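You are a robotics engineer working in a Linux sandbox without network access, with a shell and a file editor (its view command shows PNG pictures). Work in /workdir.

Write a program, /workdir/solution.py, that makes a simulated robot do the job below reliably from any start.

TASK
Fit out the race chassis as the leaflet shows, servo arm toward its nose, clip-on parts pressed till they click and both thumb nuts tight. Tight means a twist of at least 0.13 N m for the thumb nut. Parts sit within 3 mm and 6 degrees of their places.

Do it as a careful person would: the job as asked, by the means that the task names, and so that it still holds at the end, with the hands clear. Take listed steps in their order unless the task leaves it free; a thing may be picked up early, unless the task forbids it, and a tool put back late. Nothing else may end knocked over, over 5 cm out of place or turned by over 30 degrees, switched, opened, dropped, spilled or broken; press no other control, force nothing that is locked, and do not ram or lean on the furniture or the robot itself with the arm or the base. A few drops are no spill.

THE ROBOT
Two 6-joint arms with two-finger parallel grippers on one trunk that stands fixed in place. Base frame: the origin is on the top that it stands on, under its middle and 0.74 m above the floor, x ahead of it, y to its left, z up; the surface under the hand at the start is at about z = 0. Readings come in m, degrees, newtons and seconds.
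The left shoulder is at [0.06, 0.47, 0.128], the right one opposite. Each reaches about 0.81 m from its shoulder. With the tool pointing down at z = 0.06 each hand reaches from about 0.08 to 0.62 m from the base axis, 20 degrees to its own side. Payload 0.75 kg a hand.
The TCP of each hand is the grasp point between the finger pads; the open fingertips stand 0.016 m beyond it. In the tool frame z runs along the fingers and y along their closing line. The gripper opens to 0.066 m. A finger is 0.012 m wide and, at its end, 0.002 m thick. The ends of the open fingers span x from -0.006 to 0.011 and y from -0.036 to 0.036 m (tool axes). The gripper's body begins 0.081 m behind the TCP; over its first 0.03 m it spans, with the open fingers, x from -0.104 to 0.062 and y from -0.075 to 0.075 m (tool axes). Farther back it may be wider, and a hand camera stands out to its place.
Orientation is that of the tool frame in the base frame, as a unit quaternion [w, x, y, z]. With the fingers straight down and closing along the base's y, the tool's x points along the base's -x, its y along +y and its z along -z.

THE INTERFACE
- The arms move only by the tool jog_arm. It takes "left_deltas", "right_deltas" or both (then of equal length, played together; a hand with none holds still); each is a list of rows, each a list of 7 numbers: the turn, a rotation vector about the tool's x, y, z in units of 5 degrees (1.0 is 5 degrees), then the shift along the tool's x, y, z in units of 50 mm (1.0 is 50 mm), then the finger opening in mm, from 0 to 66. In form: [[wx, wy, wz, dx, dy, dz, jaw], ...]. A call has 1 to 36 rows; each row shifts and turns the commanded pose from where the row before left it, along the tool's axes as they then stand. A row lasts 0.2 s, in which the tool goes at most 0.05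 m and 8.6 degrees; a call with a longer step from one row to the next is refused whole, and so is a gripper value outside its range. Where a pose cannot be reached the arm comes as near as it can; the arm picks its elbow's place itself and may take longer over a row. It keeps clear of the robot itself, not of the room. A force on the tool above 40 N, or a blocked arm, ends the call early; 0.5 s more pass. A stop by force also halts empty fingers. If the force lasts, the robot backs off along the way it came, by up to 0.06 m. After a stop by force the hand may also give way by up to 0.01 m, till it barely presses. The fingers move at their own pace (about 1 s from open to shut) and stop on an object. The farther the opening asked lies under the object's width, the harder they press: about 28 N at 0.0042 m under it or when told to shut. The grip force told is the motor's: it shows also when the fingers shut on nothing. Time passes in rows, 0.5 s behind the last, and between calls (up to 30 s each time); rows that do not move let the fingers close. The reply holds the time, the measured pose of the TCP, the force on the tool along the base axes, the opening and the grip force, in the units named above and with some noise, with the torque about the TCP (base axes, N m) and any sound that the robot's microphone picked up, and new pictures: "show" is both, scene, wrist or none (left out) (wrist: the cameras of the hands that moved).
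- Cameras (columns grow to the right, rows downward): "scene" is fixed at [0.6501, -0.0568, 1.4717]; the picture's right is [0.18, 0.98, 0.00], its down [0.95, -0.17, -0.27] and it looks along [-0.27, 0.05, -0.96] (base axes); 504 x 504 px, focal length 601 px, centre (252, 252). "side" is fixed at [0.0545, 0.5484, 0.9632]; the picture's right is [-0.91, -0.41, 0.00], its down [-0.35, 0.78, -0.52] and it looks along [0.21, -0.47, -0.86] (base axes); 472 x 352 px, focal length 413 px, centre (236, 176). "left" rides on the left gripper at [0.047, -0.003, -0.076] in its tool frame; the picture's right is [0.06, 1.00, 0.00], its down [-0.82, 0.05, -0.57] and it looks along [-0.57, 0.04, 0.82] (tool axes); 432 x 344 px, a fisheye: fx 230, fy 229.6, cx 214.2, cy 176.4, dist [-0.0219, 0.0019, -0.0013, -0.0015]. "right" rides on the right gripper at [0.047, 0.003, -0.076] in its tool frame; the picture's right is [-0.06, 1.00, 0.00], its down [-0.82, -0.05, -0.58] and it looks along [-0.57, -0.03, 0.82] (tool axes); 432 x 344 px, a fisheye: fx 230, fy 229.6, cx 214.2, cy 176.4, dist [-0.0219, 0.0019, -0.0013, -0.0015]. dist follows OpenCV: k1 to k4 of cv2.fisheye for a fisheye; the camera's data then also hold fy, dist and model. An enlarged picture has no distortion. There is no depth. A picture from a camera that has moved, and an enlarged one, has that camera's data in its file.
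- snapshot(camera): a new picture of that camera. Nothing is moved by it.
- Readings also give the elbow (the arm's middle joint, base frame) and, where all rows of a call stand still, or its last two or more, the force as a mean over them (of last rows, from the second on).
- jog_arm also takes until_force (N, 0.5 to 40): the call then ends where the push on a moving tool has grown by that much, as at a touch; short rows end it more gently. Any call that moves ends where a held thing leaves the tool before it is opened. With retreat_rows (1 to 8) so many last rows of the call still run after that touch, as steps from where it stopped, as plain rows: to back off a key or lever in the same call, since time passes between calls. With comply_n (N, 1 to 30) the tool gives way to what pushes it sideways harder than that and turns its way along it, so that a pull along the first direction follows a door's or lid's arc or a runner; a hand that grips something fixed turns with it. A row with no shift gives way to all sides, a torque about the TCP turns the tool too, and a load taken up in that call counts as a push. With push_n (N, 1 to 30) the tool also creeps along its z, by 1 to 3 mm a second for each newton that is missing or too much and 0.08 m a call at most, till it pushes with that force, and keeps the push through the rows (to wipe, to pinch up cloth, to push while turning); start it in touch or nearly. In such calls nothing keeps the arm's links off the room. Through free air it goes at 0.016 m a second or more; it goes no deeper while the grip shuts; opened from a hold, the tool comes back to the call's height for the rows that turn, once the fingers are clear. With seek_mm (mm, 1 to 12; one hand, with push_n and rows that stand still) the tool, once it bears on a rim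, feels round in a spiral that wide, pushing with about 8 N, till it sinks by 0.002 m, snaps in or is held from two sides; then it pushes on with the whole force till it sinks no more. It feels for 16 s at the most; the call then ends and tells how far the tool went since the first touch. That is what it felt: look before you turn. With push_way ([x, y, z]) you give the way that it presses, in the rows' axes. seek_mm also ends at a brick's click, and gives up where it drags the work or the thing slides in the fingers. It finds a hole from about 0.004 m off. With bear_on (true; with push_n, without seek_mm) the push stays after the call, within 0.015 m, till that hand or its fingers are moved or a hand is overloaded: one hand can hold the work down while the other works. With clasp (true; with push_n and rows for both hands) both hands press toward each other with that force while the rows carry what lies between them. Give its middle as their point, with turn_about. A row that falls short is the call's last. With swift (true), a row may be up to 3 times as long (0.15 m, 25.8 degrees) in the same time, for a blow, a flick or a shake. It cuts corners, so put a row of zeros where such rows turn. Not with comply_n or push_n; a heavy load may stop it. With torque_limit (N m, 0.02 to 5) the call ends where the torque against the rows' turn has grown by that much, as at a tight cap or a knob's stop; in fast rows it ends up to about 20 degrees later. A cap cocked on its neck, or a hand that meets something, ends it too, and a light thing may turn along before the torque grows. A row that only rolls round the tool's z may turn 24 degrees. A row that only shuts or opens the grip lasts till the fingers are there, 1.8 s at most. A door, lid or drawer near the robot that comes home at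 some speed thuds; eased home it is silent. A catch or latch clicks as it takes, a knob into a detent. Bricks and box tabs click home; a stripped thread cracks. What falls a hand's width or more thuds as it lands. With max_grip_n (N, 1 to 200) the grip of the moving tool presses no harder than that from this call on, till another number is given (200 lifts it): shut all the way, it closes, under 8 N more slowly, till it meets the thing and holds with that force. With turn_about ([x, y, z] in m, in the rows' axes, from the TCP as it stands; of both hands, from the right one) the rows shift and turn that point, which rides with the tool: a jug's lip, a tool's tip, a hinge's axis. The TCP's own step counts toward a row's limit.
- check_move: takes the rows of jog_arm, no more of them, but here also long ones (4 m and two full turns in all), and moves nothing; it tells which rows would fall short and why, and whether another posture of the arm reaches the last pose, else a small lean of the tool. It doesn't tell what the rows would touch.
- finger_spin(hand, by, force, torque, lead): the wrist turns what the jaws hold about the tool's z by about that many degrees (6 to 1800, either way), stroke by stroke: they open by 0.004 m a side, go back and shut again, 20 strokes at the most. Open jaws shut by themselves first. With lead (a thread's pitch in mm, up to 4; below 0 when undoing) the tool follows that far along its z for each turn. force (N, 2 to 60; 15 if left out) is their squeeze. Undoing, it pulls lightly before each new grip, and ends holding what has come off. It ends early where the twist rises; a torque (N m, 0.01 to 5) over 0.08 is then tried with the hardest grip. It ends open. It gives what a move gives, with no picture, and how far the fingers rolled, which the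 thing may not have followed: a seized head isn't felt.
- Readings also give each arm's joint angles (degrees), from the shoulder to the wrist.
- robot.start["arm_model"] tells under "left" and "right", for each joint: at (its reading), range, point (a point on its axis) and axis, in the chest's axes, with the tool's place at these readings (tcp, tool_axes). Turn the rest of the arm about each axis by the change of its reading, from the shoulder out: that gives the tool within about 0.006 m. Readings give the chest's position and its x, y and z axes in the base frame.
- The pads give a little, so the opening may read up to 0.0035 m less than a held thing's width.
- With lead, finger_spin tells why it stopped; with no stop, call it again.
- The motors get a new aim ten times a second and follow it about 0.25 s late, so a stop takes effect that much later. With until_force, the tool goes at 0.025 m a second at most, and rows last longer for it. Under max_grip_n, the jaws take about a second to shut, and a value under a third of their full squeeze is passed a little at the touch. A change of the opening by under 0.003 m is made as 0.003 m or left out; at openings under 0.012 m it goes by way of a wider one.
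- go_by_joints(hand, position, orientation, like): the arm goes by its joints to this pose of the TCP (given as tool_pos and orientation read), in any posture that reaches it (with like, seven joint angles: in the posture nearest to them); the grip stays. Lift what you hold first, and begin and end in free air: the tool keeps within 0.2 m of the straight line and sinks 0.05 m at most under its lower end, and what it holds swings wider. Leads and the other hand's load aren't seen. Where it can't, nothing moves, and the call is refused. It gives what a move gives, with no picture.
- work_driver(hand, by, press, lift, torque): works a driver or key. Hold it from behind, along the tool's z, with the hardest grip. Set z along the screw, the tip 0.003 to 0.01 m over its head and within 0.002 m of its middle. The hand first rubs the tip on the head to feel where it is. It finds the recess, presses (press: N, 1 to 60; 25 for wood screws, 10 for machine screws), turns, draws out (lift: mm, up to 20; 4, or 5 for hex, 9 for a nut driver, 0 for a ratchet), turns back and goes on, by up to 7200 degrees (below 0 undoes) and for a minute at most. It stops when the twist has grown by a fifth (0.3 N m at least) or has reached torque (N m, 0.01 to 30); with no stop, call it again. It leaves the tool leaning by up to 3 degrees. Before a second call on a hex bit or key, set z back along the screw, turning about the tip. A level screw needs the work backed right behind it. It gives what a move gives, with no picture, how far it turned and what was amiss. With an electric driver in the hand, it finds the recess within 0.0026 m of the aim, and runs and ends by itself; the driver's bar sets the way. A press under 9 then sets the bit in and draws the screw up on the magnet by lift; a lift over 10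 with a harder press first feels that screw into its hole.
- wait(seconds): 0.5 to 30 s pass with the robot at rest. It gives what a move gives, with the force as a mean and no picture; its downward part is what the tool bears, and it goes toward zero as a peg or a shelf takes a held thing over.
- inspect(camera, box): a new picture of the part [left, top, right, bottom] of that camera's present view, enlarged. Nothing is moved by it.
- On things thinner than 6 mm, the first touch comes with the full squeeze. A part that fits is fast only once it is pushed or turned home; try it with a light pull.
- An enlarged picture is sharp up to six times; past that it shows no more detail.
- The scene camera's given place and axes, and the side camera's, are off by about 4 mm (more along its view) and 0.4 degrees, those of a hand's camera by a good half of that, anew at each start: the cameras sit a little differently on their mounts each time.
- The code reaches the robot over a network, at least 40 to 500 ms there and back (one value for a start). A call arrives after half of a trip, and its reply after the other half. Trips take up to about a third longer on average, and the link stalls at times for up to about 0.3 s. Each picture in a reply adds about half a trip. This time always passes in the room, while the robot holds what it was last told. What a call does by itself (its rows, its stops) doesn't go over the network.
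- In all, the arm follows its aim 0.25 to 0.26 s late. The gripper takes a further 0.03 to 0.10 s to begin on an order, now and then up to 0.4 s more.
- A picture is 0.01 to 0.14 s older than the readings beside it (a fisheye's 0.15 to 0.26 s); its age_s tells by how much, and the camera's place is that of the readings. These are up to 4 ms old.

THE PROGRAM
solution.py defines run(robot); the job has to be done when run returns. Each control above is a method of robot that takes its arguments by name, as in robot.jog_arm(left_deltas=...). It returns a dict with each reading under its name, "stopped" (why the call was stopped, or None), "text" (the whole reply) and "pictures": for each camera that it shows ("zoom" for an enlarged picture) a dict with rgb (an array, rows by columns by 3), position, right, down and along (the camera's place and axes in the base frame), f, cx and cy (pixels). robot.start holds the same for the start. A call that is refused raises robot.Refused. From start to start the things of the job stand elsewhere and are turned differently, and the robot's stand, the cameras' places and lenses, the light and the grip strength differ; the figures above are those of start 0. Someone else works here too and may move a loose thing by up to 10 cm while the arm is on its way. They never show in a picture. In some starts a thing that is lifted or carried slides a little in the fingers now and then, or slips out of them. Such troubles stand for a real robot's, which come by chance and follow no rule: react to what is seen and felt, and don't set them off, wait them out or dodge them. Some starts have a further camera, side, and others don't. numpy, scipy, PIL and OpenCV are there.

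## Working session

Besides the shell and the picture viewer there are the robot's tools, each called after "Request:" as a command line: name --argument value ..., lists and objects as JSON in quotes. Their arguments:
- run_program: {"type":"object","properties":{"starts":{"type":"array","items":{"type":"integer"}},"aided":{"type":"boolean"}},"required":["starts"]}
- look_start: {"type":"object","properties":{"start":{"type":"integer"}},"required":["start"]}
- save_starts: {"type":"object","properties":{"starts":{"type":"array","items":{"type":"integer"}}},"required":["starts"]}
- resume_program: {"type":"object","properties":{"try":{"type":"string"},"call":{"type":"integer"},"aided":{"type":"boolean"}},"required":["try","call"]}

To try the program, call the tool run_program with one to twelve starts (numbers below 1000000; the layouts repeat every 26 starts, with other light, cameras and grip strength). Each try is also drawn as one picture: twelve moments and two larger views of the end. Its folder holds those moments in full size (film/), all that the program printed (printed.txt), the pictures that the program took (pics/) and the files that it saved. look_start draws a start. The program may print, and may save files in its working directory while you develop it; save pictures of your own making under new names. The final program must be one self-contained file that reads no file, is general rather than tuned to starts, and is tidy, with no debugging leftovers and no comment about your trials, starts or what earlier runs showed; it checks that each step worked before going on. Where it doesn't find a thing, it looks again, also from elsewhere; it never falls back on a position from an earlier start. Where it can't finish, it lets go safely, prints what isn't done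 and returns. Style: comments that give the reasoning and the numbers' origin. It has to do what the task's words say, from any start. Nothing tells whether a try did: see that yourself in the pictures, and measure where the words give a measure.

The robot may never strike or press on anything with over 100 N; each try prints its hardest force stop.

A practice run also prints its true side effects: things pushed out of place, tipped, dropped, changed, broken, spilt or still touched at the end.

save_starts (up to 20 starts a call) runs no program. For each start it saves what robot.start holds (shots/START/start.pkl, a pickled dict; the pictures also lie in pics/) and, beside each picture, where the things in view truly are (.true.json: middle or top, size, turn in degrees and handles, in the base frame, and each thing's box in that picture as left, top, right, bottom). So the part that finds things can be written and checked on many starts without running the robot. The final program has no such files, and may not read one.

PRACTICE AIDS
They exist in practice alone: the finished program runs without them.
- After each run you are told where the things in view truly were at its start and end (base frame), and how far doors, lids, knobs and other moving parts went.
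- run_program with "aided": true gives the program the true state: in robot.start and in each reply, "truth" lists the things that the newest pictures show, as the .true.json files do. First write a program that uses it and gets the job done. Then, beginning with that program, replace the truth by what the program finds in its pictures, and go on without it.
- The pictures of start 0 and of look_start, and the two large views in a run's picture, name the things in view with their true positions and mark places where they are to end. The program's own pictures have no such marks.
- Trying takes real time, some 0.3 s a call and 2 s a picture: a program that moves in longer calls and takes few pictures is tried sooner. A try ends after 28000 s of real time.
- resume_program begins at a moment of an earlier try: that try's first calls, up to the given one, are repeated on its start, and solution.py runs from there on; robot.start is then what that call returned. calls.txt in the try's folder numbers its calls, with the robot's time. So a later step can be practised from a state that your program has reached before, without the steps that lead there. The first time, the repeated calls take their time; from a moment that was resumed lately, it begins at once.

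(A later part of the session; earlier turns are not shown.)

```bash
cd /workdir; cat src/d_vision.py src/e_spotting.py
```

```text
# ----------------------------------------------------------------------------
# Fitting shapes to pictures
# ----------------------------------------------------------------------------

class Picture:
    """An enlarged picture, and the pose of its camera in some working frame."""

    def __init__(self, data, frame):
        self.rgb, self.f, self.frame = data['rgb'], data['f'], frame
        self.centre = np.array([data['cx'], data['cy']]) - 0.5
        self.size = self.rgb.shape[1::-1]
        self._slopes, self._nearness = {}, {}

    def project(self, points):
        local = apply(inv(self.frame), points)
        return local[..., :2] / np.maximum(local[..., 2:], 1.0) * self.f + self.centre

    def ray(self, pixel):
        pixel = np.asarray(pixel, float)
        local = np.concatenate([(pixel - self.centre) / self.f, np.ones_like(pixel[..., :1])], -1)
        return unit(local) @ self.frame[:3, :3].T

    def holds(self, pixels, margin=3):
        return ((pixels >= margin) & (pixels < np.subtract(self.size, margin + 1))).all(-1)

    def overhead(self, middle, size, grain):
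        """The picture as if its camera looked straight down: size mm round a point, grain mm a pixel."""
        eye, count = self.frame[:3, 3], int(size / grain)
        centre = count / 2 + (eye - middle)[:2] * (1, -1) / grain
        plan = Picture({'rgb': np.empty((count, count, 3)), 'f': (eye[2] - middle[2]) / grain,
                        'cx': centre[0], 'cy': centre[1]}, shift(*eye) @ turn(X * 180))
        pixels = self.project(eye + 100 * plan.ray(np.stack(np.meshgrid(range(count), range(count)), -1)))
        plan.rgb = sample(self.rgb, np.clip(pixels, 0, np.subtract(self.size, 1)))
        return plan

    def on_level(self, pixels, height):
        """The points at this height that the pixels show."""
        eye, ray = self.frame[:3, 3], self.ray(pixels)
        return eye + ray * (height - eye[2]) / np.minimum(ray[..., 2:], -0.05)

    def slopes(self, blur):
        """Colour slopes to the right and downward, in grey levels for a whole step."""
        if blur not in self._slopes:
            smooth = cv2.GaussianBlur(self.rgb.astype(np.float32), (0, 0), blur)
            gain = math.hypot(blur, 0.8) * math.sqrt(2 * math.pi) / 8
            self._slopes[blur] = [cv2.Sobel(smooth, cv2.CV_32F, dx, 1 - dx, scale=gain)
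                                  for dx in (1, 0)]
        return self._slopes[blur]

    def nearness(self, kind, scale):
        """For 16 ways of leaving a face of this kind: how near each pixel is to such an edge.

        The maps are shrunk by scale, and an edge counts for about three of their pixels.
        """
        if (kind, scale) not in self._nearness:
            small = cv2.resize(self.rgb.astype(np.float32), None, None, 1 / scale, 1 / scale, cv2.INTER_AREA)
            right, down = (cv2.Sobel(small, cv2.CV_32F, dx, 1 - dx, scale=0.25) for dx in (1, 0))
            maps = []
            for a in np.arange(16) * np.pi / 8:
                nx, ny = math.cos(a), math.sin(a)
                rise, skew = right * nx + down * ny, right * ny - down * nx
                size = np.maximum((rise ** 2).mean(2) - 3 * (skew ** 2).mean(2), 0)
                size *= np.where(rise @ LEAVING[kind] < 0, 0.03, 1)
                strength = size / (size + 22 ** 2)
                spread = [cv2.dilate(strength, np.ones((n, n))) * w for n, w in [(1, 1), (3, 0.85), (5, 0.5)]]
                maps.append(np.pad(np.max(spread, 0), 1))
            self._nearness[kind, scale] = np.array(maps)
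        return self._nearness[kind, scale]


def sample(image, pixels):
    pixels = pixels.astype(np.float32)
    return cv2.remap(image, pixels[..., 0], pixels[..., 1], cv2.INTER_LINEAR)


def visible_edges(shape, T, picture, others=(), stride=1):
    """Indices of the edge samples that the picture should show; others: (shape, pose) in the way."""
    eye = apply(inv(T), picture.frame[:3, 3])
    which = np.arange(0, len(shape.point), stride)
    place, _, _, faces = shape.edge_points(eye, which)
    keep = faces & picture.holds(picture.project(apply(T, place)))
    which, place = which[keep], place[keep]
    keep = ~shape.hides(eye, place + unit(eye - place) * 0.3)
    for other, at in others:
        to_other = inv(at) @ T
        keep[keep] = ~other.hides(apply(to_other, eye), apply(to_other, place[keep]), grow=0.6)
    return which[keep]


def project_edges(shape, T, picture, which):
    """Each sample's pixel, its outward normal there, whether it is on an outline, and its rates.

    Rates: pixels across the edge for each degree of turn about the middle and each mm of shift.
    """
    place, across, outline, _ = shape.edge_points(apply(inv(T), picture.frame[:3, 3]), which)
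    place, across = apply(T, place), across @ T[:3, :3].T
    pixel = picture.project(place)
    along = unit(picture.project(place + 0.1 * shape.along[which] @ T[:3, :3].T) - pixel)
    normal = along[:, ::-1] * (1, -1)
    outward = ((picture.project(place + 0.1 * across) - pixel) * normal).sum(1)
    push = across * (np.abs(outward) / 0.1)[:, None]
    rates = np.c_[np.cross(place - apply(T, shape.middle), push) * math.radians(1), push]
    return pixel, normal * np.where(outward < 0, -1, 1)[:, None], outline, rates


class Edges:
    """The edges that a picture shows within reach (pixels) of a shape's edge samples."""

    def __init__(self, shape, T, picture, which, reach):
        self.pixel, self.normal, self.outline, self.rates = project_edges(shape, T, picture, which)
        self.share = shape.share[which]

        blur = 0.8 if reach < 7 else 1.4 if reach < 16 else 2.2
        step = blur / 0.8 * 0.75
        offsets = np.arange(-math.ceil(reach / step) - 1, math.ceil(reach / step) + 2) * step
        line = self.pixel[:, None] + offsets[:, None] * self.normal[:, None]
        right, down = (sample(s, line) for s in picture.slopes(blur))
        nx, ny = self.normal[:, 0, None, None], self.normal[:, 1, None, None]
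        rise, skew = right * nx + down * ny, right * ny - down * nx
        # Steps that run more than 30 degrees off the edge's own way belong to something else.
        size = np.sqrt(np.maximum((rise ** 2).mean(2) - 3 * (skew ** 2).mean(2), 0))
        wanted = np.array([LEAVING[c] for c in shape.colour[which]])
        wanted *= (self.outline | shape.is_mark[which])[:, None]
        size *= np.where((rise * wanted[:, None]).sum(2) < 0, 0.25, 1)
        before, size, after = size[:, :-2], size[:, 1:-1], size[:, 2:]
        peak = (size > before) & (size >= after) & picture.holds(line[:, 1:-1], 2)
        bend = np.minimum(before + after - 2 * size, -1e-6)
        self.offset = offsets[1:-1] + np.clip((before - after) / (2 * bend), -1, 1) * step
        # Grain stays under 5 grey levels; from about 30 on a step is surely an edge.
        self.strength = peak * size ** 2 / (size ** 2 + 18 ** 2) * (size > 4)
        self.strength *= np.sqrt(size / np.maximum(size.max(1, keepdims=True), 1))

    def match(self, moved, spread):
        """Each sample's likely offset and its weight, were the samples moved so far."""
        near = self.strength * np.exp(-0.5 * ((self.offset - moved[:, None]) / spread) ** 2)
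        total = near.sum(1)
        return (near * self.offset).sum(1) / (total + 1e-9), self.share * total / (total + 0.1)


class Fit:
    def __init__(self, T, information, support, count):
        self.T, self.information, self.support, self.count = T, information, support, count


def fit(shape, T, pictures, reach, doubt, others=(), prior=None, stride=1, least=2.5):
    """Moves a shape from T onto the edges in the pictures.

    doubt: how far off (3 turns, 3 shifts) the prior pose may be; the prior is T if not given.
    """
    prior = T if prior is None else prior
    stiffness = np.diag(1 / np.square(doubt))
    information, support, count = np.zeros((6, 6)), 0.0, 0
    while True:
        sets = [Edges(shape, T, p, which, reach) for p in pictures
                for which in [visible_edges(shape, T, p, others, stride)] if len(which)]
        if not sets:
            return Fit(T, np.zeros((6, 6)), 0.0, 0)
        away, step = gap(T, prior, shape.middle), np.zeros(6)
        for spread in np.geomspace(reach / 2, max(reach / 4.5, 0.7), 8):
            information, pull = np.zeros((6, 6)), np.zeros(6)
            for edges in sets:
                offset, weight = edges.match(edges.rates @ step, spread)
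                # Neighbouring samples err alike, so each counts as if it were 3 spreads off.
                weighted = edges.rates.T * weight * stride / (3 * spread) ** 2
                information += weighted @ edges.rates
                pull += weighted @ offset
            step = np.linalg.solve(information + stiffness, pull - stiffness @ away)
        T = nudge(T, step, apply(T, shape.middle))
        if reach <= least:
            count = sum(e.share.sum() for e in sets)
            support = sum(e.match(e.rates @ step, 0.8)[1].sum() for e in sets) / count
            return Fit(T, information, support, count * stride)
        reach = max(least, reach * 0.6)


def search(shape, poses, shifts, pictures, coarse, others=(), stride=2, keep=4):
    """Tries every pose with every shift; returns the best few that differ, with their scores.

    coarse: the size of a pixel (mm) at which the pictures are compared.
    """
    found = []
    for T in poses:
        total, count = np.zeros(len(shifts)), 1e-9
        for picture in pictures:
            which = visible_edges(shape, T, picture, others, stride)
            if len(which) < 5:
                continue
            pixel, normal, outline, _ = project_edges(shape, T, picture, which)
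            middle = apply(T, shape.middle)
            local = apply(inv(picture.frame), middle)
            scale = max(1, round(2 * coarse * picture.f / local[2]) / 2)
            # A shift moves the outline as a whole and makes it grow or shrink.
            grown = local[2] / apply(inv(picture.frame), middle + shifts)[:, 2]
            at = picture.project(middle + shifts) + (pixel - picture.project(middle))[:, None] * grown[:, None]
            at = ((at + 0.5) / scale + 1).astype(int)
            way = np.round(np.arctan2(normal[:, 1], normal[:, 0]) * 8 / np.pi).astype(int) % 16
            kinds = np.where(outline | shape.is_mark[which], shape.colour[which], 'any')
            for kind in set(kinds):
                maps, those = picture.nearness(kind, scale), kinds == kind
                x, y = (np.clip(at[those, :, k], 0, maps.shape[2 - k] - 1) for k in (0, 1))
                total += shape.share[which[those]] @ maps[way[those, None], y, x]
            count += shape.share[which].sum()
        found.append((total.max() / count, shift(*shifts[total.argmax()]) @ T))
    best = []
    for score, T in sorted(found, key=lambda f: -f[0]):
        if len(best) < keep and all(shape.apart(T, U) > 3 * coarse for _, U in best):
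            best.append((score, T))
    return best


def grid(*ranges):
    return np.array(list(itertools.product(*ranges)), float)


def steps(reach, step):
    return np.arange(-math.floor(reach / step), math.floor(reach / step) + 1) * step


def slide(shape, T, picture, reach, others=(), stride=3):
    """The shift in pixels, up to reach, that lays a shape's edges best onto the picture's."""
    which = visible_edges(shape, T, picture, others, stride)
    if not len(which):
        return np.zeros(2), 0.0
    edges = Edges(shape, T, picture, which, 1)
    steps = np.arange(-reach, reach + 1, 3.0)
    shifts = np.stack(np.meshgrid(steps, steps), -1).reshape(-1, 2)
    right, down = (sample(s, edges.pixel[:, None] + shifts) for s in picture.slopes(2.2))
    nx, ny = edges.normal[:, 0, None, None], edges.normal[:, 1, None, None]
    rise, skew = right * nx + down * ny, right * ny - down * nx
    size = np.maximum((rise ** 2).mean(2) - 3 * (skew ** 2).mean(2), 0)
    wanted = np.array([LEAVING[c] for c in shape.colour[which]])
    wanted *= (edges.outline | shape.is_mark[which])[:, None]
    size *= (rise * wanted[:, None]).sum(2) >= 0
    score = edges.share @ (size / (size + 30 ** 2)) / edges.share.sum()
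    return shifts[score.argmax()], score.max()


def swing(T, picture, point, pixels):
    """T, swung about the camera so that a point of the working frame moves by so many pixels."""
    eye = picture.frame[:3, 3]
    a, b = unit(point - eye), picture.ray(picture.project(point) + pixels)
    return nudge(T, np.r_[unit(np.cross(a, b)) * angle(a, b), 0, 0, 0], eye)


# ----------------------------------------------------------------------------
# Spotting parts by their colours
# ----------------------------------------------------------------------------

# Middle hue, its range either way, and least saturation; the boards' wood has hue 30 to 45.
HUES = {'red': (0, 13, 0.5), 'yellow': (55, 10, 0.6), 'green': (140, 35, 0.36),
        'blue': (222, 20, 0.4), 'purple': (278, 28, 0.3)}


def colour_masks(picture, grain):
    """Where the picture (grain mm a pixel) shows each of the kit's colours."""
    def disk(mm):
        return cv2.getStructuringElement(cv2.MORPH_ELLIPSE, (2 * round(mm / grain / 2) + 1,) * 2)

    smooth = cv2.GaussianBlur(picture.rgb.astype(np.float32), (0, 0), 0.8)
    hue, saturation, value = cv2.split(cv2.cvtColor(smooth, cv2.COLOR_RGB2HSV))
    # Grain gives very dark pixels any hue, so a colour also needs 14 grey levels of chroma.
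    masks = {name: (np.abs(wrap(hue - middle)) < reach) & (saturation > least) & (saturation * value > 14)
             for name, (middle, reach, least) in HUES.items()}
    masks = {name: cv2.morphologyEx(np.uint8(mask), cv2.MORPH_CLOSE, disk(4)) for name, mask in masks.items()}
    # What is grey or black stands out by its edges from the ground, which is smooth and wide.
    rough = np.hypot(*picture.slopes(1.2)).max(2) > 16 + 0.06 * value
    rough = cv2.morphologyEx(np.uint8(rough), cv2.MORPH_CLOSE, disk(3))
    count, labels, stats, _ = cv2.connectedComponentsWithStats(1 - rough, connectivity=4)
    bright = np.bincount(labels.ravel(), value.ravel(), count) / np.maximum(stats[:, 4], 1) > 0.5 * np.median(value)
    ground = (stats[:, 4] * grain ** 2 > 500) & bright & (np.arange(count) > 0)
    coloured = cv2.dilate(sum(masks[name] for name in ('red', 'yellow', 'green', 'blue')), disk(4))
    masks['grey'] = np.uint8(~ground[labels] & (coloured == 0))
    return {name: cv2.morphologyEx(mask, cv2.MORPH_OPEN, disk({'grey': 13, 'yellow': 7}.get(name, 2.5)))
            for name, mask in masks.items()}


class Spot:
    """A patch of one colour: its middle, and the area (mm2) within its outline."""

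    def __init__(self, colour, place, area, whole, picture):
        self.colour, self.place, self.area, self.whole, self.picture = colour, place, area, whole, picture


def spots_in(picture, hidden, height):
    """The coloured patches in a picture; hidden marks the pixels that don't count."""
    grain = length(picture.on_level(np.divide(picture.size, 2), height) - picture.frame[:3, 3]) / picture.f
    clear = cv2.erode(np.uint8(~hidden), np.ones((5, 5)), borderValue=0)
    spots = []
    for colour, mask in colour_masks(picture, grain).items():
        for outline in cv2.findContours(mask * ~hidden, cv2.RETR_EXTERNAL, cv2.CHAIN_APPROX_NONE)[0]:
            x, y = outline[:, 0].T
            hull = picture.on_level(cv2.convexHull(outline)[:, 0], height)
            moments = cv2.moments(hull[:, :2].astype(np.float32))
            if moments['m00'] > 60:
                place = np.array([moments['m10'], moments['m01'], height * moments['m00']]) / moments['m00']
                spots.append(Spot(colour, place, moments['m00'], clear[y, x].all(), picture))
    return spots


def silhouette(picture, things, grow=0):
    """The pixels that these things cover; each is a shape with its pose."""
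    mask = np.zeros(picture.size[::-1], np.uint8)
    for shape, T in things:
        for solid in shape.solids:
            corners = apply(T, solid.corners + solid.rounding * np.sign(solid.corners - solid.corners.mean(0)))
            if apply(inv(picture.frame), corners)[:, 2].max() > 10:
                cv2.fillConvexPoly(mask, cv2.convexHull(picture.project(corners).round().astype(np.int32)), 1)
    return cv2.dilate(mask, np.ones((2 * grow + 1,) * 2)) > 0


def tipped(degrees, ways):
    return [turn(apply(turn(Z * way), X) * degrees) for way in np.arange(ways) * 360 / ways]


def lying(part, attitudes, point, step):
    """The poses in which a part, in any of these attitudes and headings, lies under a point."""
    poses = []
    for attitude in attitudes:
        # Upright or overturned, a part repeats itself within a turn.
        span = 360 / part.repeats if abs(attitude[2, 2]) > 0.999 else 360
        count = math.ceil(math.radians(span) * part.shape.radius / step)
        poses += [resting(part, turn(Z * span * k / count) @ attitude, point[:2]) for k in range(count)]
    return poses


def recognise(part, pictures, point, others, levels=(0, 3, 6)):
    """The fits of a part to close pictures of a point, best first."""
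    shape, fits = part.shape, []
    coarse = 0.55 + shape.radius / 70
    reach = 9 + shape.radius / 4
    shifts = grid(steps(reach, 1.6 * coarse), steps(reach, 1.6 * coarse), levels)
    for attitudes, step in part.attitudes:
        poses = lying(part, attitudes, point, step * coarse)
        for _, T in search(shape, poses, shifts, pictures, coarse, others, keep=4):
            fits.append(fit(shape, T, pictures, 18, (10, 10, 10, 5, 5, 5), others))
    return sorted(fits, key=lambda f: -f.support)
```

```bash
cd /workdir; cat src/f_arm.py src/g_calibration.py src/h_parts.py src/i_planning.py
```

```text
# ----------------------------------------------------------------------------
# The arms
# ----------------------------------------------------------------------------

# Lengths of the links, from robot.start["arm_model"].
UPPER_ARM, FOREARM, WRIST = np.array([59.55, 0, 300]), 300.0, 199.8
# The joints' ranges less a margin; the elbow also keeps 16 degrees away from full stretch.
JOINTS_LOW = np.array([-165, -98, 27, -110, 8, -168])
JOINTS_HIGH = np.array([165, 66, 170, 110, 122, 168])
# Torque for each degree that a joint trails its aim (N m), from pressing on the table.
JOINT_STIFFNESS = np.radians([43, 265, 227, 10.4, 37, 10.4])
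OPEN = 66.0
TIP = np.array([0, 0, 16.0])
# At this height of the TCP a held part passes 20 mm over the chassis' rear tower.
TRAVEL_HEIGHT = 170.0


class Stopped(Exception):
    """A move ended before its last row."""


def upright(yaw):
    """The tool's turn with the fingers straight down; at yaw 0 the camera is on the robot's side."""
    return turn(Z * yaw) @ turn(Y * 180)


class Arm:
    """One arm. Its readings differ from the true joints by offsets that are found by sight."""

    def __init__(self, robot, name):
        self.robot, self.name, self.side = robot, name, -1 if name == 'left' else 1
        start = robot.start
        self.shoulder = 1000 * np.add(start['arm_model'][name]['point'][1], start['chest position'])
        self.offsets = np.zeros(6)
        self.lens = start['pictures'][name]
        axes = np.c_[self.lens['right'], self.lens['down'], self.lens['along']]
        camera = pose(Rotation.from_matrix(axes).as_matrix(), np.multiply(self.lens['position'], 1000))
        self.mount = inv(self.read_pose(start)) @ camera
        self.told_mount = self.mount.copy()
        self.take_in(start)
        self.aim, self.jaw, self.in_step = self.reading.copy(), OPEN, False
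        self.trim, self.heard = np.zeros((2, 6)), ''

    # Kinematics

    def chain(self, q):
        """The tool's pose, and a point on each joint's axis with the axis itself."""
        T, points, axes = shift(*self.shoulder), [], []
        spin = Z * self.side
        links = [(0, 0, 0), (0, 0, 0), UPPER_ARM, (0, 0, FOREARM), (0, 0, 0), (0, 0, 0)]
        for link, axis, degrees in zip(links, [spin, Y, Y, spin, Y, spin], q):
            T = T @ shift(*link) @ turn(axis * degrees)
            points.append(T[:3, 3])
            axes.append(T[:3, :3] @ axis)
        return T @ shift(z=WRIST), np.array(points), np.array(axes)

    def place(self, q):
        return self.chain(q)[0]

    def rates(self, q, point=(0, 0, 0)):
        """Turn and shift of a point of the tool for one degree of each joint."""
        T, points, axes = self.chain(q)
        return np.c_[axes, np.cross(axes, apply(T, point) - points) * math.radians(1)].T

    def solve(self, T, slack=0.0):
        """The joints, elbow up, that give this pose; None if it is out of reach."""
        x, y, z = apply(T, (0, 0, -WRIST)) - self.shoulder
        reach, upper = math.hypot(x, y, z), length(UPPER_ARM)
        bend = (reach ** 2 - upper ** 2 - FOREARM ** 2) / (2 * upper * FOREARM)
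        if abs(bend) >= 1:
            return None
        kink = math.degrees(math.atan2(UPPER_ARM[0], UPPER_ARM[2]))
        rise = math.acos((reach ** 2 + upper ** 2 - FOREARM ** 2) / (2 * reach * upper))
        waist = math.degrees(math.atan2(y, x))
        shoulder = math.degrees(math.atan2(math.hypot(x, y), z) - rise) - kink
        elbow = math.degrees(math.acos(bend)) + kink
        W = inv(turn(Z * waist) @ turn(Y * (shoulder + elbow))) @ T
        roll, pitch, twist = np.degrees([math.atan2(W[1, 2], W[0, 2]), math.acos(min(W[2, 2], 1)),
                                         math.atan2(W[2, 1], -W[2, 0])])
        q = np.array([waist * self.side, shoulder, elbow, roll * self.side, pitch, twist * self.side])
        return q if (q > JOINTS_LOW - slack).all() and (q < JOINTS_HIGH + slack).all() else None

    # Readings

    def read_pose(self, reply):
        w, x, y, z = reply[self.name + '_orientation']
        return pose(Rotation.from_quat([x, y, z, w]).as_matrix(),
                    np.multiply(reply[self.name + '_tool_pos'], 1000))

    def take_in(self, reply):
        # The joints are told to 0.1 degree only; the tool's pose gives the next digit.
        q = np.delete(reply[self.name + '_joint angles'], 2)
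        J = self.rates(q) / 0.04
        error = gap(self.read_pose(reply), self.place(q)) / 0.04
        self.reading = q + np.linalg.solve(J.T @ J + np.eye(6) / 0.04 ** 2, J.T @ error)
        self.width = 1000 * reply[self.name + '_gripper_width']
        self.reply = reply

    @property
    def joints(self):
        return self.reading + self.offsets

    @property
    def tool(self):
        return self.place(self.joints)

    @property
    def eye(self):
        return self.tool @ self.mount

    # Sight

    def zoom(self, point, size):
        """An enlarged picture of about size mm round a point."""
        lens, local = self.lens, apply(inv(self.eye), point)
        off_axis = math.radians(angle(local, Z))
        off_axis *= np.polyval([*lens['dist'][::-1], 1], off_axis ** 2)
        pixel = (lens['cx'], lens['cy']) + lens['f'] * off_axis * unit(local[:2])
        height, width = lens['rgb'].shape[:2]
        half = np.clip(lens['f'] * math.atan2(size / 2, length(local)), width / 12, height / 2)
        pixel = np.clip(pixel, half, (width - half, height - half))
        reply = self.robot.inspect(camera=self.name, box=[int(v) for v in (*pixel - half, *pixel + half)])
        return Picture(reply['pictures']['zoom'], self.eye)

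    def viewpoint(self, point, distance, yaw, slant):
        """The tool pose that shows a point in the clear, just ahead of the open fingers.

        The line of sight runs slant degrees from straight down, toward the heading yaw.
        """
        sight = turn(Y * -16)[:3, 2]
        T = upright(yaw) @ turn(Y * (16 - slant))
        return shift(*(point - apply(T, self.mount[:3, 3] + sight * distance))) @ T

    # Moves

    def call(self, control, **arguments):
        reply = getattr(self.robot, control)(**arguments)
        self.take_in(reply)
        self.heard += str(reply.get('heard', ''))
        return reply

    def fall_in_step(self):
        """Rows add up from the robot's own last command; an absolute move makes that known."""
        aim = np.clip(self.reading + self.lead(self.joints).mean(0), JOINTS_LOW, JOINTS_HIGH)
        T = self.place(aim)
        x, y, z, w = Rotation.from_matrix(T[:3, :3]).as_quat()
        self.call('go_by_joints', hand=self.name, position=(T[:3, 3] / 1000).tolist(),
                  orientation=[float(v) for v in (w, x, y, z)], like=np.insert(aim, 2, 0).tolist())
        self.aim, self.in_step = aim, True

    def play(self, aims, jaw=None, hold=0, **options):
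        """Leads the aim through these joint readings, in rows that jog_arm takes."""
        self.jaw = self.jaw if jaw is None else float(np.clip(jaw, 0, OPEN))
        steps, q, T = [], self.aim, self.place(self.aim)
        pending = list(aims)
        pending += (pending[-1:] or [q]) * hold
        while pending:
            T_next = self.place(pending[0])
            step = inv(T) @ T_next
            if length(step[:3, 3]) > 49 or length(turn_of(step)) > 8.5:
                pending.insert(0, (q + pending[0]) / 2)
                continue
            q, T = pending.pop(0), T_next
            steps.append((q, [*(turn_of(step) / 5), *(step[:3, 3] / 50), self.jaw]))
        for first in range(0, len(steps), 36):
            batch = steps[first:first + 36]
            rows = [[float(v) for v in row] for _, row in batch]
            reply = self.call('jog_arm', **{self.name + '_deltas': rows}, **options)
            self.aim = batch[-1][0].copy()
            if reply['stopped'] or 'out of reach' in reply['text']:
                self.aim, self.in_step = self.reading.copy(), False
                raise Stopped(reply['stopped'] or 'out of reach')

    def lead(self, q):
        """How far the aim has to lie from joints that are falling (row 0) or rising (row 1).

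        Measured by rocking each joint: the shoulder's sag and friction grow with the reach.
        """
        reach = length(apply(self.place(q), (0, 0, -WRIST))[:2] - self.shoulder[:2])
        sag = np.array([0, 0.06 - 0.0031 * reach, -0.3, 0, 0, 0])
        friction = np.array([0.15, 0.35 + 0.0019 * reach, 0.38, 0.15, 0.19, 0.1])
        return np.array([sag - friction, sag + friction]) + self.trim

    def aim_for(self, q, q_before):
        """The aim that brings the joints from q_before to q against their friction."""
        rising = (1 + np.clip((q - q_before) / 0.05, -1, 1)) / 2
        low, high = self.lead(q)
        return q - self.offsets + low + (high - low) * rising

    def learn_lead(self, asked):
        """Notes how far each joint that was asked to move, in free air, trails its aim."""
        surplus = np.clip(self.aim - self.reading - self.lead(self.joints), -0.6, 0.6)
        for j in np.flatnonzero(np.abs(asked) > 0.05):
            k = int(asked[j] > 0)
            self.trim[k, j] += 0.4 * surplus[k, j]
            self.trim[1 - k, j] += 0.15 * surplus[k, j]

    def follow(self, path, jaw=None, hold=1, free=True):
        path = [self.joints] + path
        # The way that each joint goes is judged over the last few rows.
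        aims = [self.aim_for(q, path[max(0, k - 3)]) for k, q in enumerate(path[1:])]
        # The robot may leave out steps of under half a degree; a brief roll makes it take them.
        self.play(aims[:-1] + [aims[-1] + (0, 0, 0, 0, 0, 1.2), aims[-1]], jaw, hold)
        if free:
            self.learn_lead(path[-1] - path[max(0, len(path) - 5)])

    def line(self, T, start=None, pace=12.0):
        """Joints along the straight line to T, at most pace mm or half as many degrees apart."""
        start = self.tool if start is None else start
        step = gap(T, start)
        count = math.ceil(max(length(step[3:]), 2 * length(step[:3]), 0.1) / pace)
        path = [self.solve(nudge(start, step * k / count, start[:3, 3]), slack=6)
                for k in range(1, count + 1)]
        if any(q is None for q in path):
            raise Stopped('out of reach')
        return path

    def glide(self, T, pace=12.0, jaw=None, hold=1, free=True):
        """Moves the tool along a straight line to T."""
        self.follow(self.line(T, pace=pace), jaw, hold, free)

    def settle(self, T, point=TIP, within=0.5, tries=8):
        """Works off what friction has left of the way to T, judged at a point of the tool."""
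        for _ in range(tries):
            error = gap(T, self.tool, point)
            if length(error[3:5]) < within and abs(error[5]) < 2.5 * within and length(error[:3]) < 0.7:
                break
            self.glide(T)

    def raised(self, T, height):
        """T lifted to this height; where that is out of reach, the tool leans outward."""
        T = shift(z=max(0.0, height - T[2, 3])) @ T
        axis = np.cross(unit((T[:3, 3] - self.shoulder) * (1, 1, 0)), Z)
        for lean in itertools.chain(range(0, 50, 2), range(-2, -30, -2)):
            leaning = nudge(T, np.r_[axis * lean, 0, 0, 0], T[:3, 3])
            if self.solve(leaning) is not None:
                return leaning
        raise Stopped('out of reach')

    def travel(self, T, jaw=None, height=TRAVEL_HEIGHT):
        """Goes up to a safe height, across, and straight down to T."""
        if self.tool[2, 3] < height - 10:
            self.glide(self.raised(self.tool, height), pace=20, hold=0, free=False)
        if not self.in_step:
            self.fall_in_step()
        over = self.raised(T, height)
        start, sweep = self.joints, self.solve(over) - self.joints
        count = math.ceil(np.abs(sweep / (3, 3, 4, 5, 5, 7)).max()) + 2
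        path = [start + sweep * (1 - math.cos(math.pi * k / count)) / 2 for k in range(1, count + 1)]
        # Joints that turn evenly may let the tool dip on the way.
        path = [q if self.place(q)[2, 3] > height - 10 else self.solve(self.raised(self.place(q), height - 10))
                for q in path]
        self.follow(path, jaw, hold=2)
        if T[2, 3] < over[2, 3] - 0.1:
            self.glide(T, pace=15, hold=2)

    def yield_to(self, q, force, point):
        """How far the joints give when a point of the tool presses with this force (N, base axes)."""
        torque = self.rates(q, point)[3:].T @ force / math.radians(1) / 1000
        return torque / JOINT_STIFFNESS

    def press(self, T, force, point, pace=3.0):
        """Moves on to T, and there builds up a downward force at a point of the tool.

        The aims allow for each joint's give, so that the push has no sideways part.
        """
        path = [self.joints] + self.line(T, pace=pace)
        aims = [self.aim_for(q, path[0]) for q in path[1:]]
        aims[-1] = self.aim_for(path[-1], self.solve(shift(z=4) @ T, slack=10))
        give, steps = self.yield_to(path[-1], -Z * force, point), math.ceil(force / 4)
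        self.play(aims + [aims[-1] + give * (k + 1) / steps for k in range(steps)], hold=1)

    def set_jaw(self, jaw):
        self.play([self.aim], jaw, hold=2)
# ----------------------------------------------------------------------------
# Calibration: the chassis serves as the target for both hand cameras.
# ----------------------------------------------------------------------------

CHASSIS_HEIGHT = 28.0


def calibrate(arms, chassis, middle, sightings):
    """Fits the arms' joint offsets, their cameras' mounts and the chassis' pose to all sightings.

    A sighting: (arm, joint readings, the chassis in the camera's frame, the fit's information).
    """
    for _ in range(4):
        # Priors: the task's figures for joints and cameras; the chassis lies level on its jig.
        doubt = np.r_[0.15, 0.15, 99, 999, 999, 0.5,
                      np.tile([1, 1, 1, 2, 2, 4] + [0.3] * 3 + [2.5] * 3, 2)]
        away = np.r_[np.degrees(np.cross(Z, chassis[:3, 2])), 0, 0, chassis[2, 3] - CHASSIS_HEIGHT,
                     np.ravel([(arm.offsets, gap(arm.mount, arm.told_mount)) for arm in arms])]
        normal, pull, misfits = np.diag(doubt ** -2), -away / doubt ** 2, []
        for arm, reading, seen, information in sightings:
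            q = reading + arm.offsets
            tool = arm.place(q)
            point, axes = apply(arm.mount @ seen, middle), tool[:3, :3]
            by_joints = arm.rates(q, point)
            lever = np.cross(np.eye(3), point - arm.mount[:3, 3]).T * math.radians(1)
            by_mount = np.block([[axes, 0 * axes], [axes @ lever, axes]])
            J = np.zeros((6, 30))
            first = 6 + 12 * arms.index(arm)
            J[:, :6], J[:, first:first + 12] = -np.eye(6), np.c_[by_joints, by_mount]
            scatter = (np.linalg.inv(information + 1e-3 * np.eye(6)) + 0.04 ** 2 * by_joints @ by_joints.T
                       + np.diag(np.square([0.1] * 3 + [0.25] * 3)))
            error, weight = gap(tool @ arm.mount @ seen, chassis, middle), np.linalg.inv(scatter)
            misfits.append(math.sqrt(error @ weight @ error / 6))
            weight /= 1 + misfits[-1] / 3
            normal += J.T @ weight @ J
            pull -= J.T @ weight @ error
        step = np.linalg.solve(normal, pull)
        chassis = nudge(chassis, step[:6], apply(chassis, middle))
        for arm, (offsets, mount) in zip(arms, step[6:].reshape(2, 2, 6)):
            arm.offsets = arm.offsets + offsets
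            arm.mount = nudge(arm.mount, mount, arm.mount[:3, 3])
    return chassis, misfits
# ----------------------------------------------------------------------------
# The parts, their seats, and the ways to hold them
# ----------------------------------------------------------------------------

def grips(headings, width, heights, at=(0, 0)):
    """Places for the fingertips, best first. At heading 0 the fingers close along the part's y."""
    return [(np.array([*at, z]), heading + flip, width, 0.4 * rank)
            for heading in headings for flip in (0, 180) for rank, z in enumerate(heights)]


class Part:
    """turns: how often it fits its seat in a full turn; entry: the height at which it is clear."""

    def __init__(self, name, pieces, seat, turns, entry, holds, clips=False):
        self.name, self.shape, self.entry, self.clips = name, Shape(pieces), entry, clips
        self.seats = [shift(*seat) @ turn(Z * 360 * k / turns) for k in range(turns)]
        self.T, self.seat = None, None
        self.repeats = {'nut': 16, 'wing': 1, 'speed controller': 2}.get(name, turns)
        ways = max(1, 8 // self.repeats)
        def lean(degrees, ways):
            return tipped(degrees, ways * self.repeats)[:ways]
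        self.attitudes = [([pose()], 2.5)]
        if name != 'motor':
            self.attitudes += [(lean(20, ways), 4), (lean(90, max(1, 4 // self.repeats)) + [turn(X * 180)], 4)]
        if name == 'nut':
            self.attitudes += [(lean(42, 1), 3)]
        self.spins = {'servo arm': steps(16, 8), 'nut': steps(9, 4.5)}.get(name, [0])
        leans = [(*hold, lean) for hold in holds for lean in range(-150, 151, 5)]
        self.grasps = np.array([shift(*tip) @ upright(heading) @ turn(Y * lean) @ shift(*-TIP)
                                for tip, heading, _, _, lean in leans])
        self.widths, self.ranks, self.leans = np.array([hold[2:] for hold in leans]).T
        self._fits = {}

    def fits_fingers(self, k):
        """Whether the hand meets the part with its fingertips alone in this grasp."""
        if k not in self._fits:
            points = apply(self.grasps[k], hand_points(self.widths[k] + 2))
            self._fits[k] = self.shape.distance(points).min() > 0.3
        return self._fits[k]


def kit():
    """The parts in the leaflet's order."""
    round_grips = range(0, 180, 15)
    return [
        Part('speed controller', controller_pieces(), (29, 68, 0), 2, 6,
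             grips([0], 40, [9, 13]) + grips([90], 37, [9, 13])),
        Part('receiver', receiver_pieces(), (-29, 68, 0), 1, 6,
             grips([0], 34, [8.5]) + grips([90], 24, [8.5])),
        Part('servo', servo_pieces(), (0, 112, 0), 1, 12, grips([0], 20, [18, 24, 29])),
        Part('fan', fan_pieces(), (29, 68, 18.6), 4, 3, grips([0, 90], 30, [5, 6.5]), clips=True),
        Part('cover', cover_pieces(), (-29, 68, 0), 2, 17,
             grips([0], 47.7, [8, 12]) + grips([90], 37.7, [8, 12]), clips=True),
        Part('servo arm', servo_arm_pieces(), (10, 112, 39.2), 1, 5,
             grips([90, 75, 105], 16, [3.5, 6]), clips=True),
        Part('motor', motor_pieces(), (0, -61.85, 0), 1, 12, grips([0], 36, [14.5, 17])),
        Part('heat sink', heat_sink_pieces(), (0, -61.85, 11), 2, 22,
             grips([0], 44, [16, 22]), clips=True),
        Part('battery', battery_pieces(), (0, 0, 0), 1, 8, grips([0], 47, [13, 16, 18.5])),
        Part('brace', brace_pieces(), (0, 0, 24.8), 2, 15.5, grips([0], 13.5, [6.5, 8.5])),
        Part('nut', nut_pieces(), (-60, 0, 28.2), 1, 12, grips(round_grips, 18.6, [4, 6])),
        Part('nut', nut_pieces(), (60, 0, 28.2), 1, 12, grips(round_grips, 18.6, [4, 6])),
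        Part('wing', wing_pieces(), (0, -175.8, 58.6), 1, 12, grips([0], 2.6, [15], (0, -39.3))),
        Part('clamp', clamp_pieces(), (0, -175.8, 60.8), 2, 10, grips([90], 52, [4, 7]), clips=True),
    ]


@functools.cache
def hand_points(jaw):
    """Points on the fingers and on the gripper's body (the task's figures), in the tool frame."""
    points = []
    for finger in finger_pieces(jaw):
        low, high = finger.corners[:4], finger.corners[4:]
        for t in np.linspace(0, 1, 9 if low[0, 2] > 0 else 3):
            corners = low + t * (high - low)
            points += [corners, (corners + np.roll(corners, 1, 0)) / 2]
    points.append([(x, y, z) for x in (-104, -60, -20, 20, 62) for y in (-75, -38, 0, 38, 75)
                   for z in (-81, -111)])
    points.append([(x, y, -64) for x in (35, 62) for y in (-15, 15)])
    return np.concatenate(points)


def clearance(points, things):
    """The least distance of points from things: pairs of shape and pose."""
    least = 99.0
    for shape, T in things:
        local = apply(inv(T), points)
        local = local[np.linalg.norm(local - shape.middle, axis=1) < shape.radius + 10]
        if len(local):
            least = min(least, shape.distance(local).min())
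    return least
# ----------------------------------------------------------------------------
# Planning: which hand takes a part, how, and whether it has to be set down on the way
# ----------------------------------------------------------------------------

# The table is free between the camera's pole and the jig, and both hands reach it there.
STAGING_SPOTS = [(125, 0), (125, -90), (125, 90)]
POLE = (Shape([rod(110, 0, 45, 'any', edges=''), box(60, 60, 0, 900, 'any', edges='')]), pose())
TABLE = (Shape([box(2000, 2000, -50, 0, 'any', edges='')]), pose())
ARM_FOOT = Shape([rod(220, 0, 45, 'any', edges=''), rod(160, 45, 220, 'any', edges='')])
BACK_OFF = 38.0


class Station:
    """A pose of a part, with the things round it, at which a hand takes or leaves it."""

    def __init__(self, part, T, things, play, rise=0.0):
        """play: the fingers' openings beyond the part's width that will do, best first."""
        self.part, self.T, self.things, self.play, self.rise = part, T, things, play, rise
        self.tools, self.known = T @ part.grasps, {}
        self.tilts = np.degrees(np.arccos(np.clip(-self.tools[:, 2, 2], -1, 1)))

    def rough_costs(self, arm):
        wrists = self.tools[:, :3, 3] - WRIST * self.tools[:, :3, 2] - arm.shoulder
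        near = (np.linalg.norm(wrists, axis=1) < 602) & (self.tilts < 56)
        return np.where(near, (self.tilts / (20 if self.rise else 30)) ** 2, np.inf)

    def judge(self, arm, tool, width):
        """The cost of a tool pose for its tight spots, and the opening to come or go with."""
        away = shift(z=self.rise) @ tool if self.rise else tool @ shift(z=-15)
        q = arm.solve(tool)
        if q is None or arm.solve(away, slack=2) is None:
            return np.inf, None
        options = []
        for rank, play in enumerate(self.play):
            jaw = min(OPEN, width + play)
            room = clearance(apply(tool, hand_points(jaw)), self.things)
            options.append((rank + 0.3 * max(0.0, 4 - room) ** 2 if room > 0.6 else np.inf, jaw))
            if room > 3:
                break
        cost, jaw = min(options)
        return cost + (max(0.0, 40 - q[2]) / 10) ** 2 + (max(0.0, abs(q[5]) - 140) / 20) ** 2, jaw

    def cost(self, arm, k):
        if (arm, k) not in self.known:
            self.known[arm, k] = self.judge(arm, self.tools[k], self.part.widths[k])
        return self.known[arm, k][0]


class Move:
    def __init__(self, cost, arm=None, grasp=None, source=None, target=None):
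        self.cost, self.arm, self.grasp, self.source, self.target = cost, arm, grasp, source, target


def best_move(arms, source, targets, limit=np.inf):
    """The cheapest way to carry a part from one station to any of the others in one grasp."""
    part, best = source.part, Move(limit)
    rough = np.array([[source.rough_costs(arm) + target.rough_costs(arm) + part.ranks
                       for target in targets] for arm in arms])
    for flat in np.argsort(rough, axis=None):
        a, t, k = np.unravel_index(flat, rough.shape)
        cost = rough[a, t, k]
        if cost >= best.cost:
            break
        if part.fits_fingers(k):
            for station in (targets[t], source):
                cost += station.cost(arms[a], k) if cost < best.cost else 0
            if cost < best.cost:
                best = Move(cost, arms[a], k, source, targets[t])
    return best


def resting(part, attitude, spot):
    """The pose in which a part, turned thus, lies on the table with its middle over a spot."""
    low = apply(attitude, part.shape.corners)[:, 2].min()
    return shift(*(spot - apply(attitude, part.shape.middle)[:2]), -low) @ attitude
```

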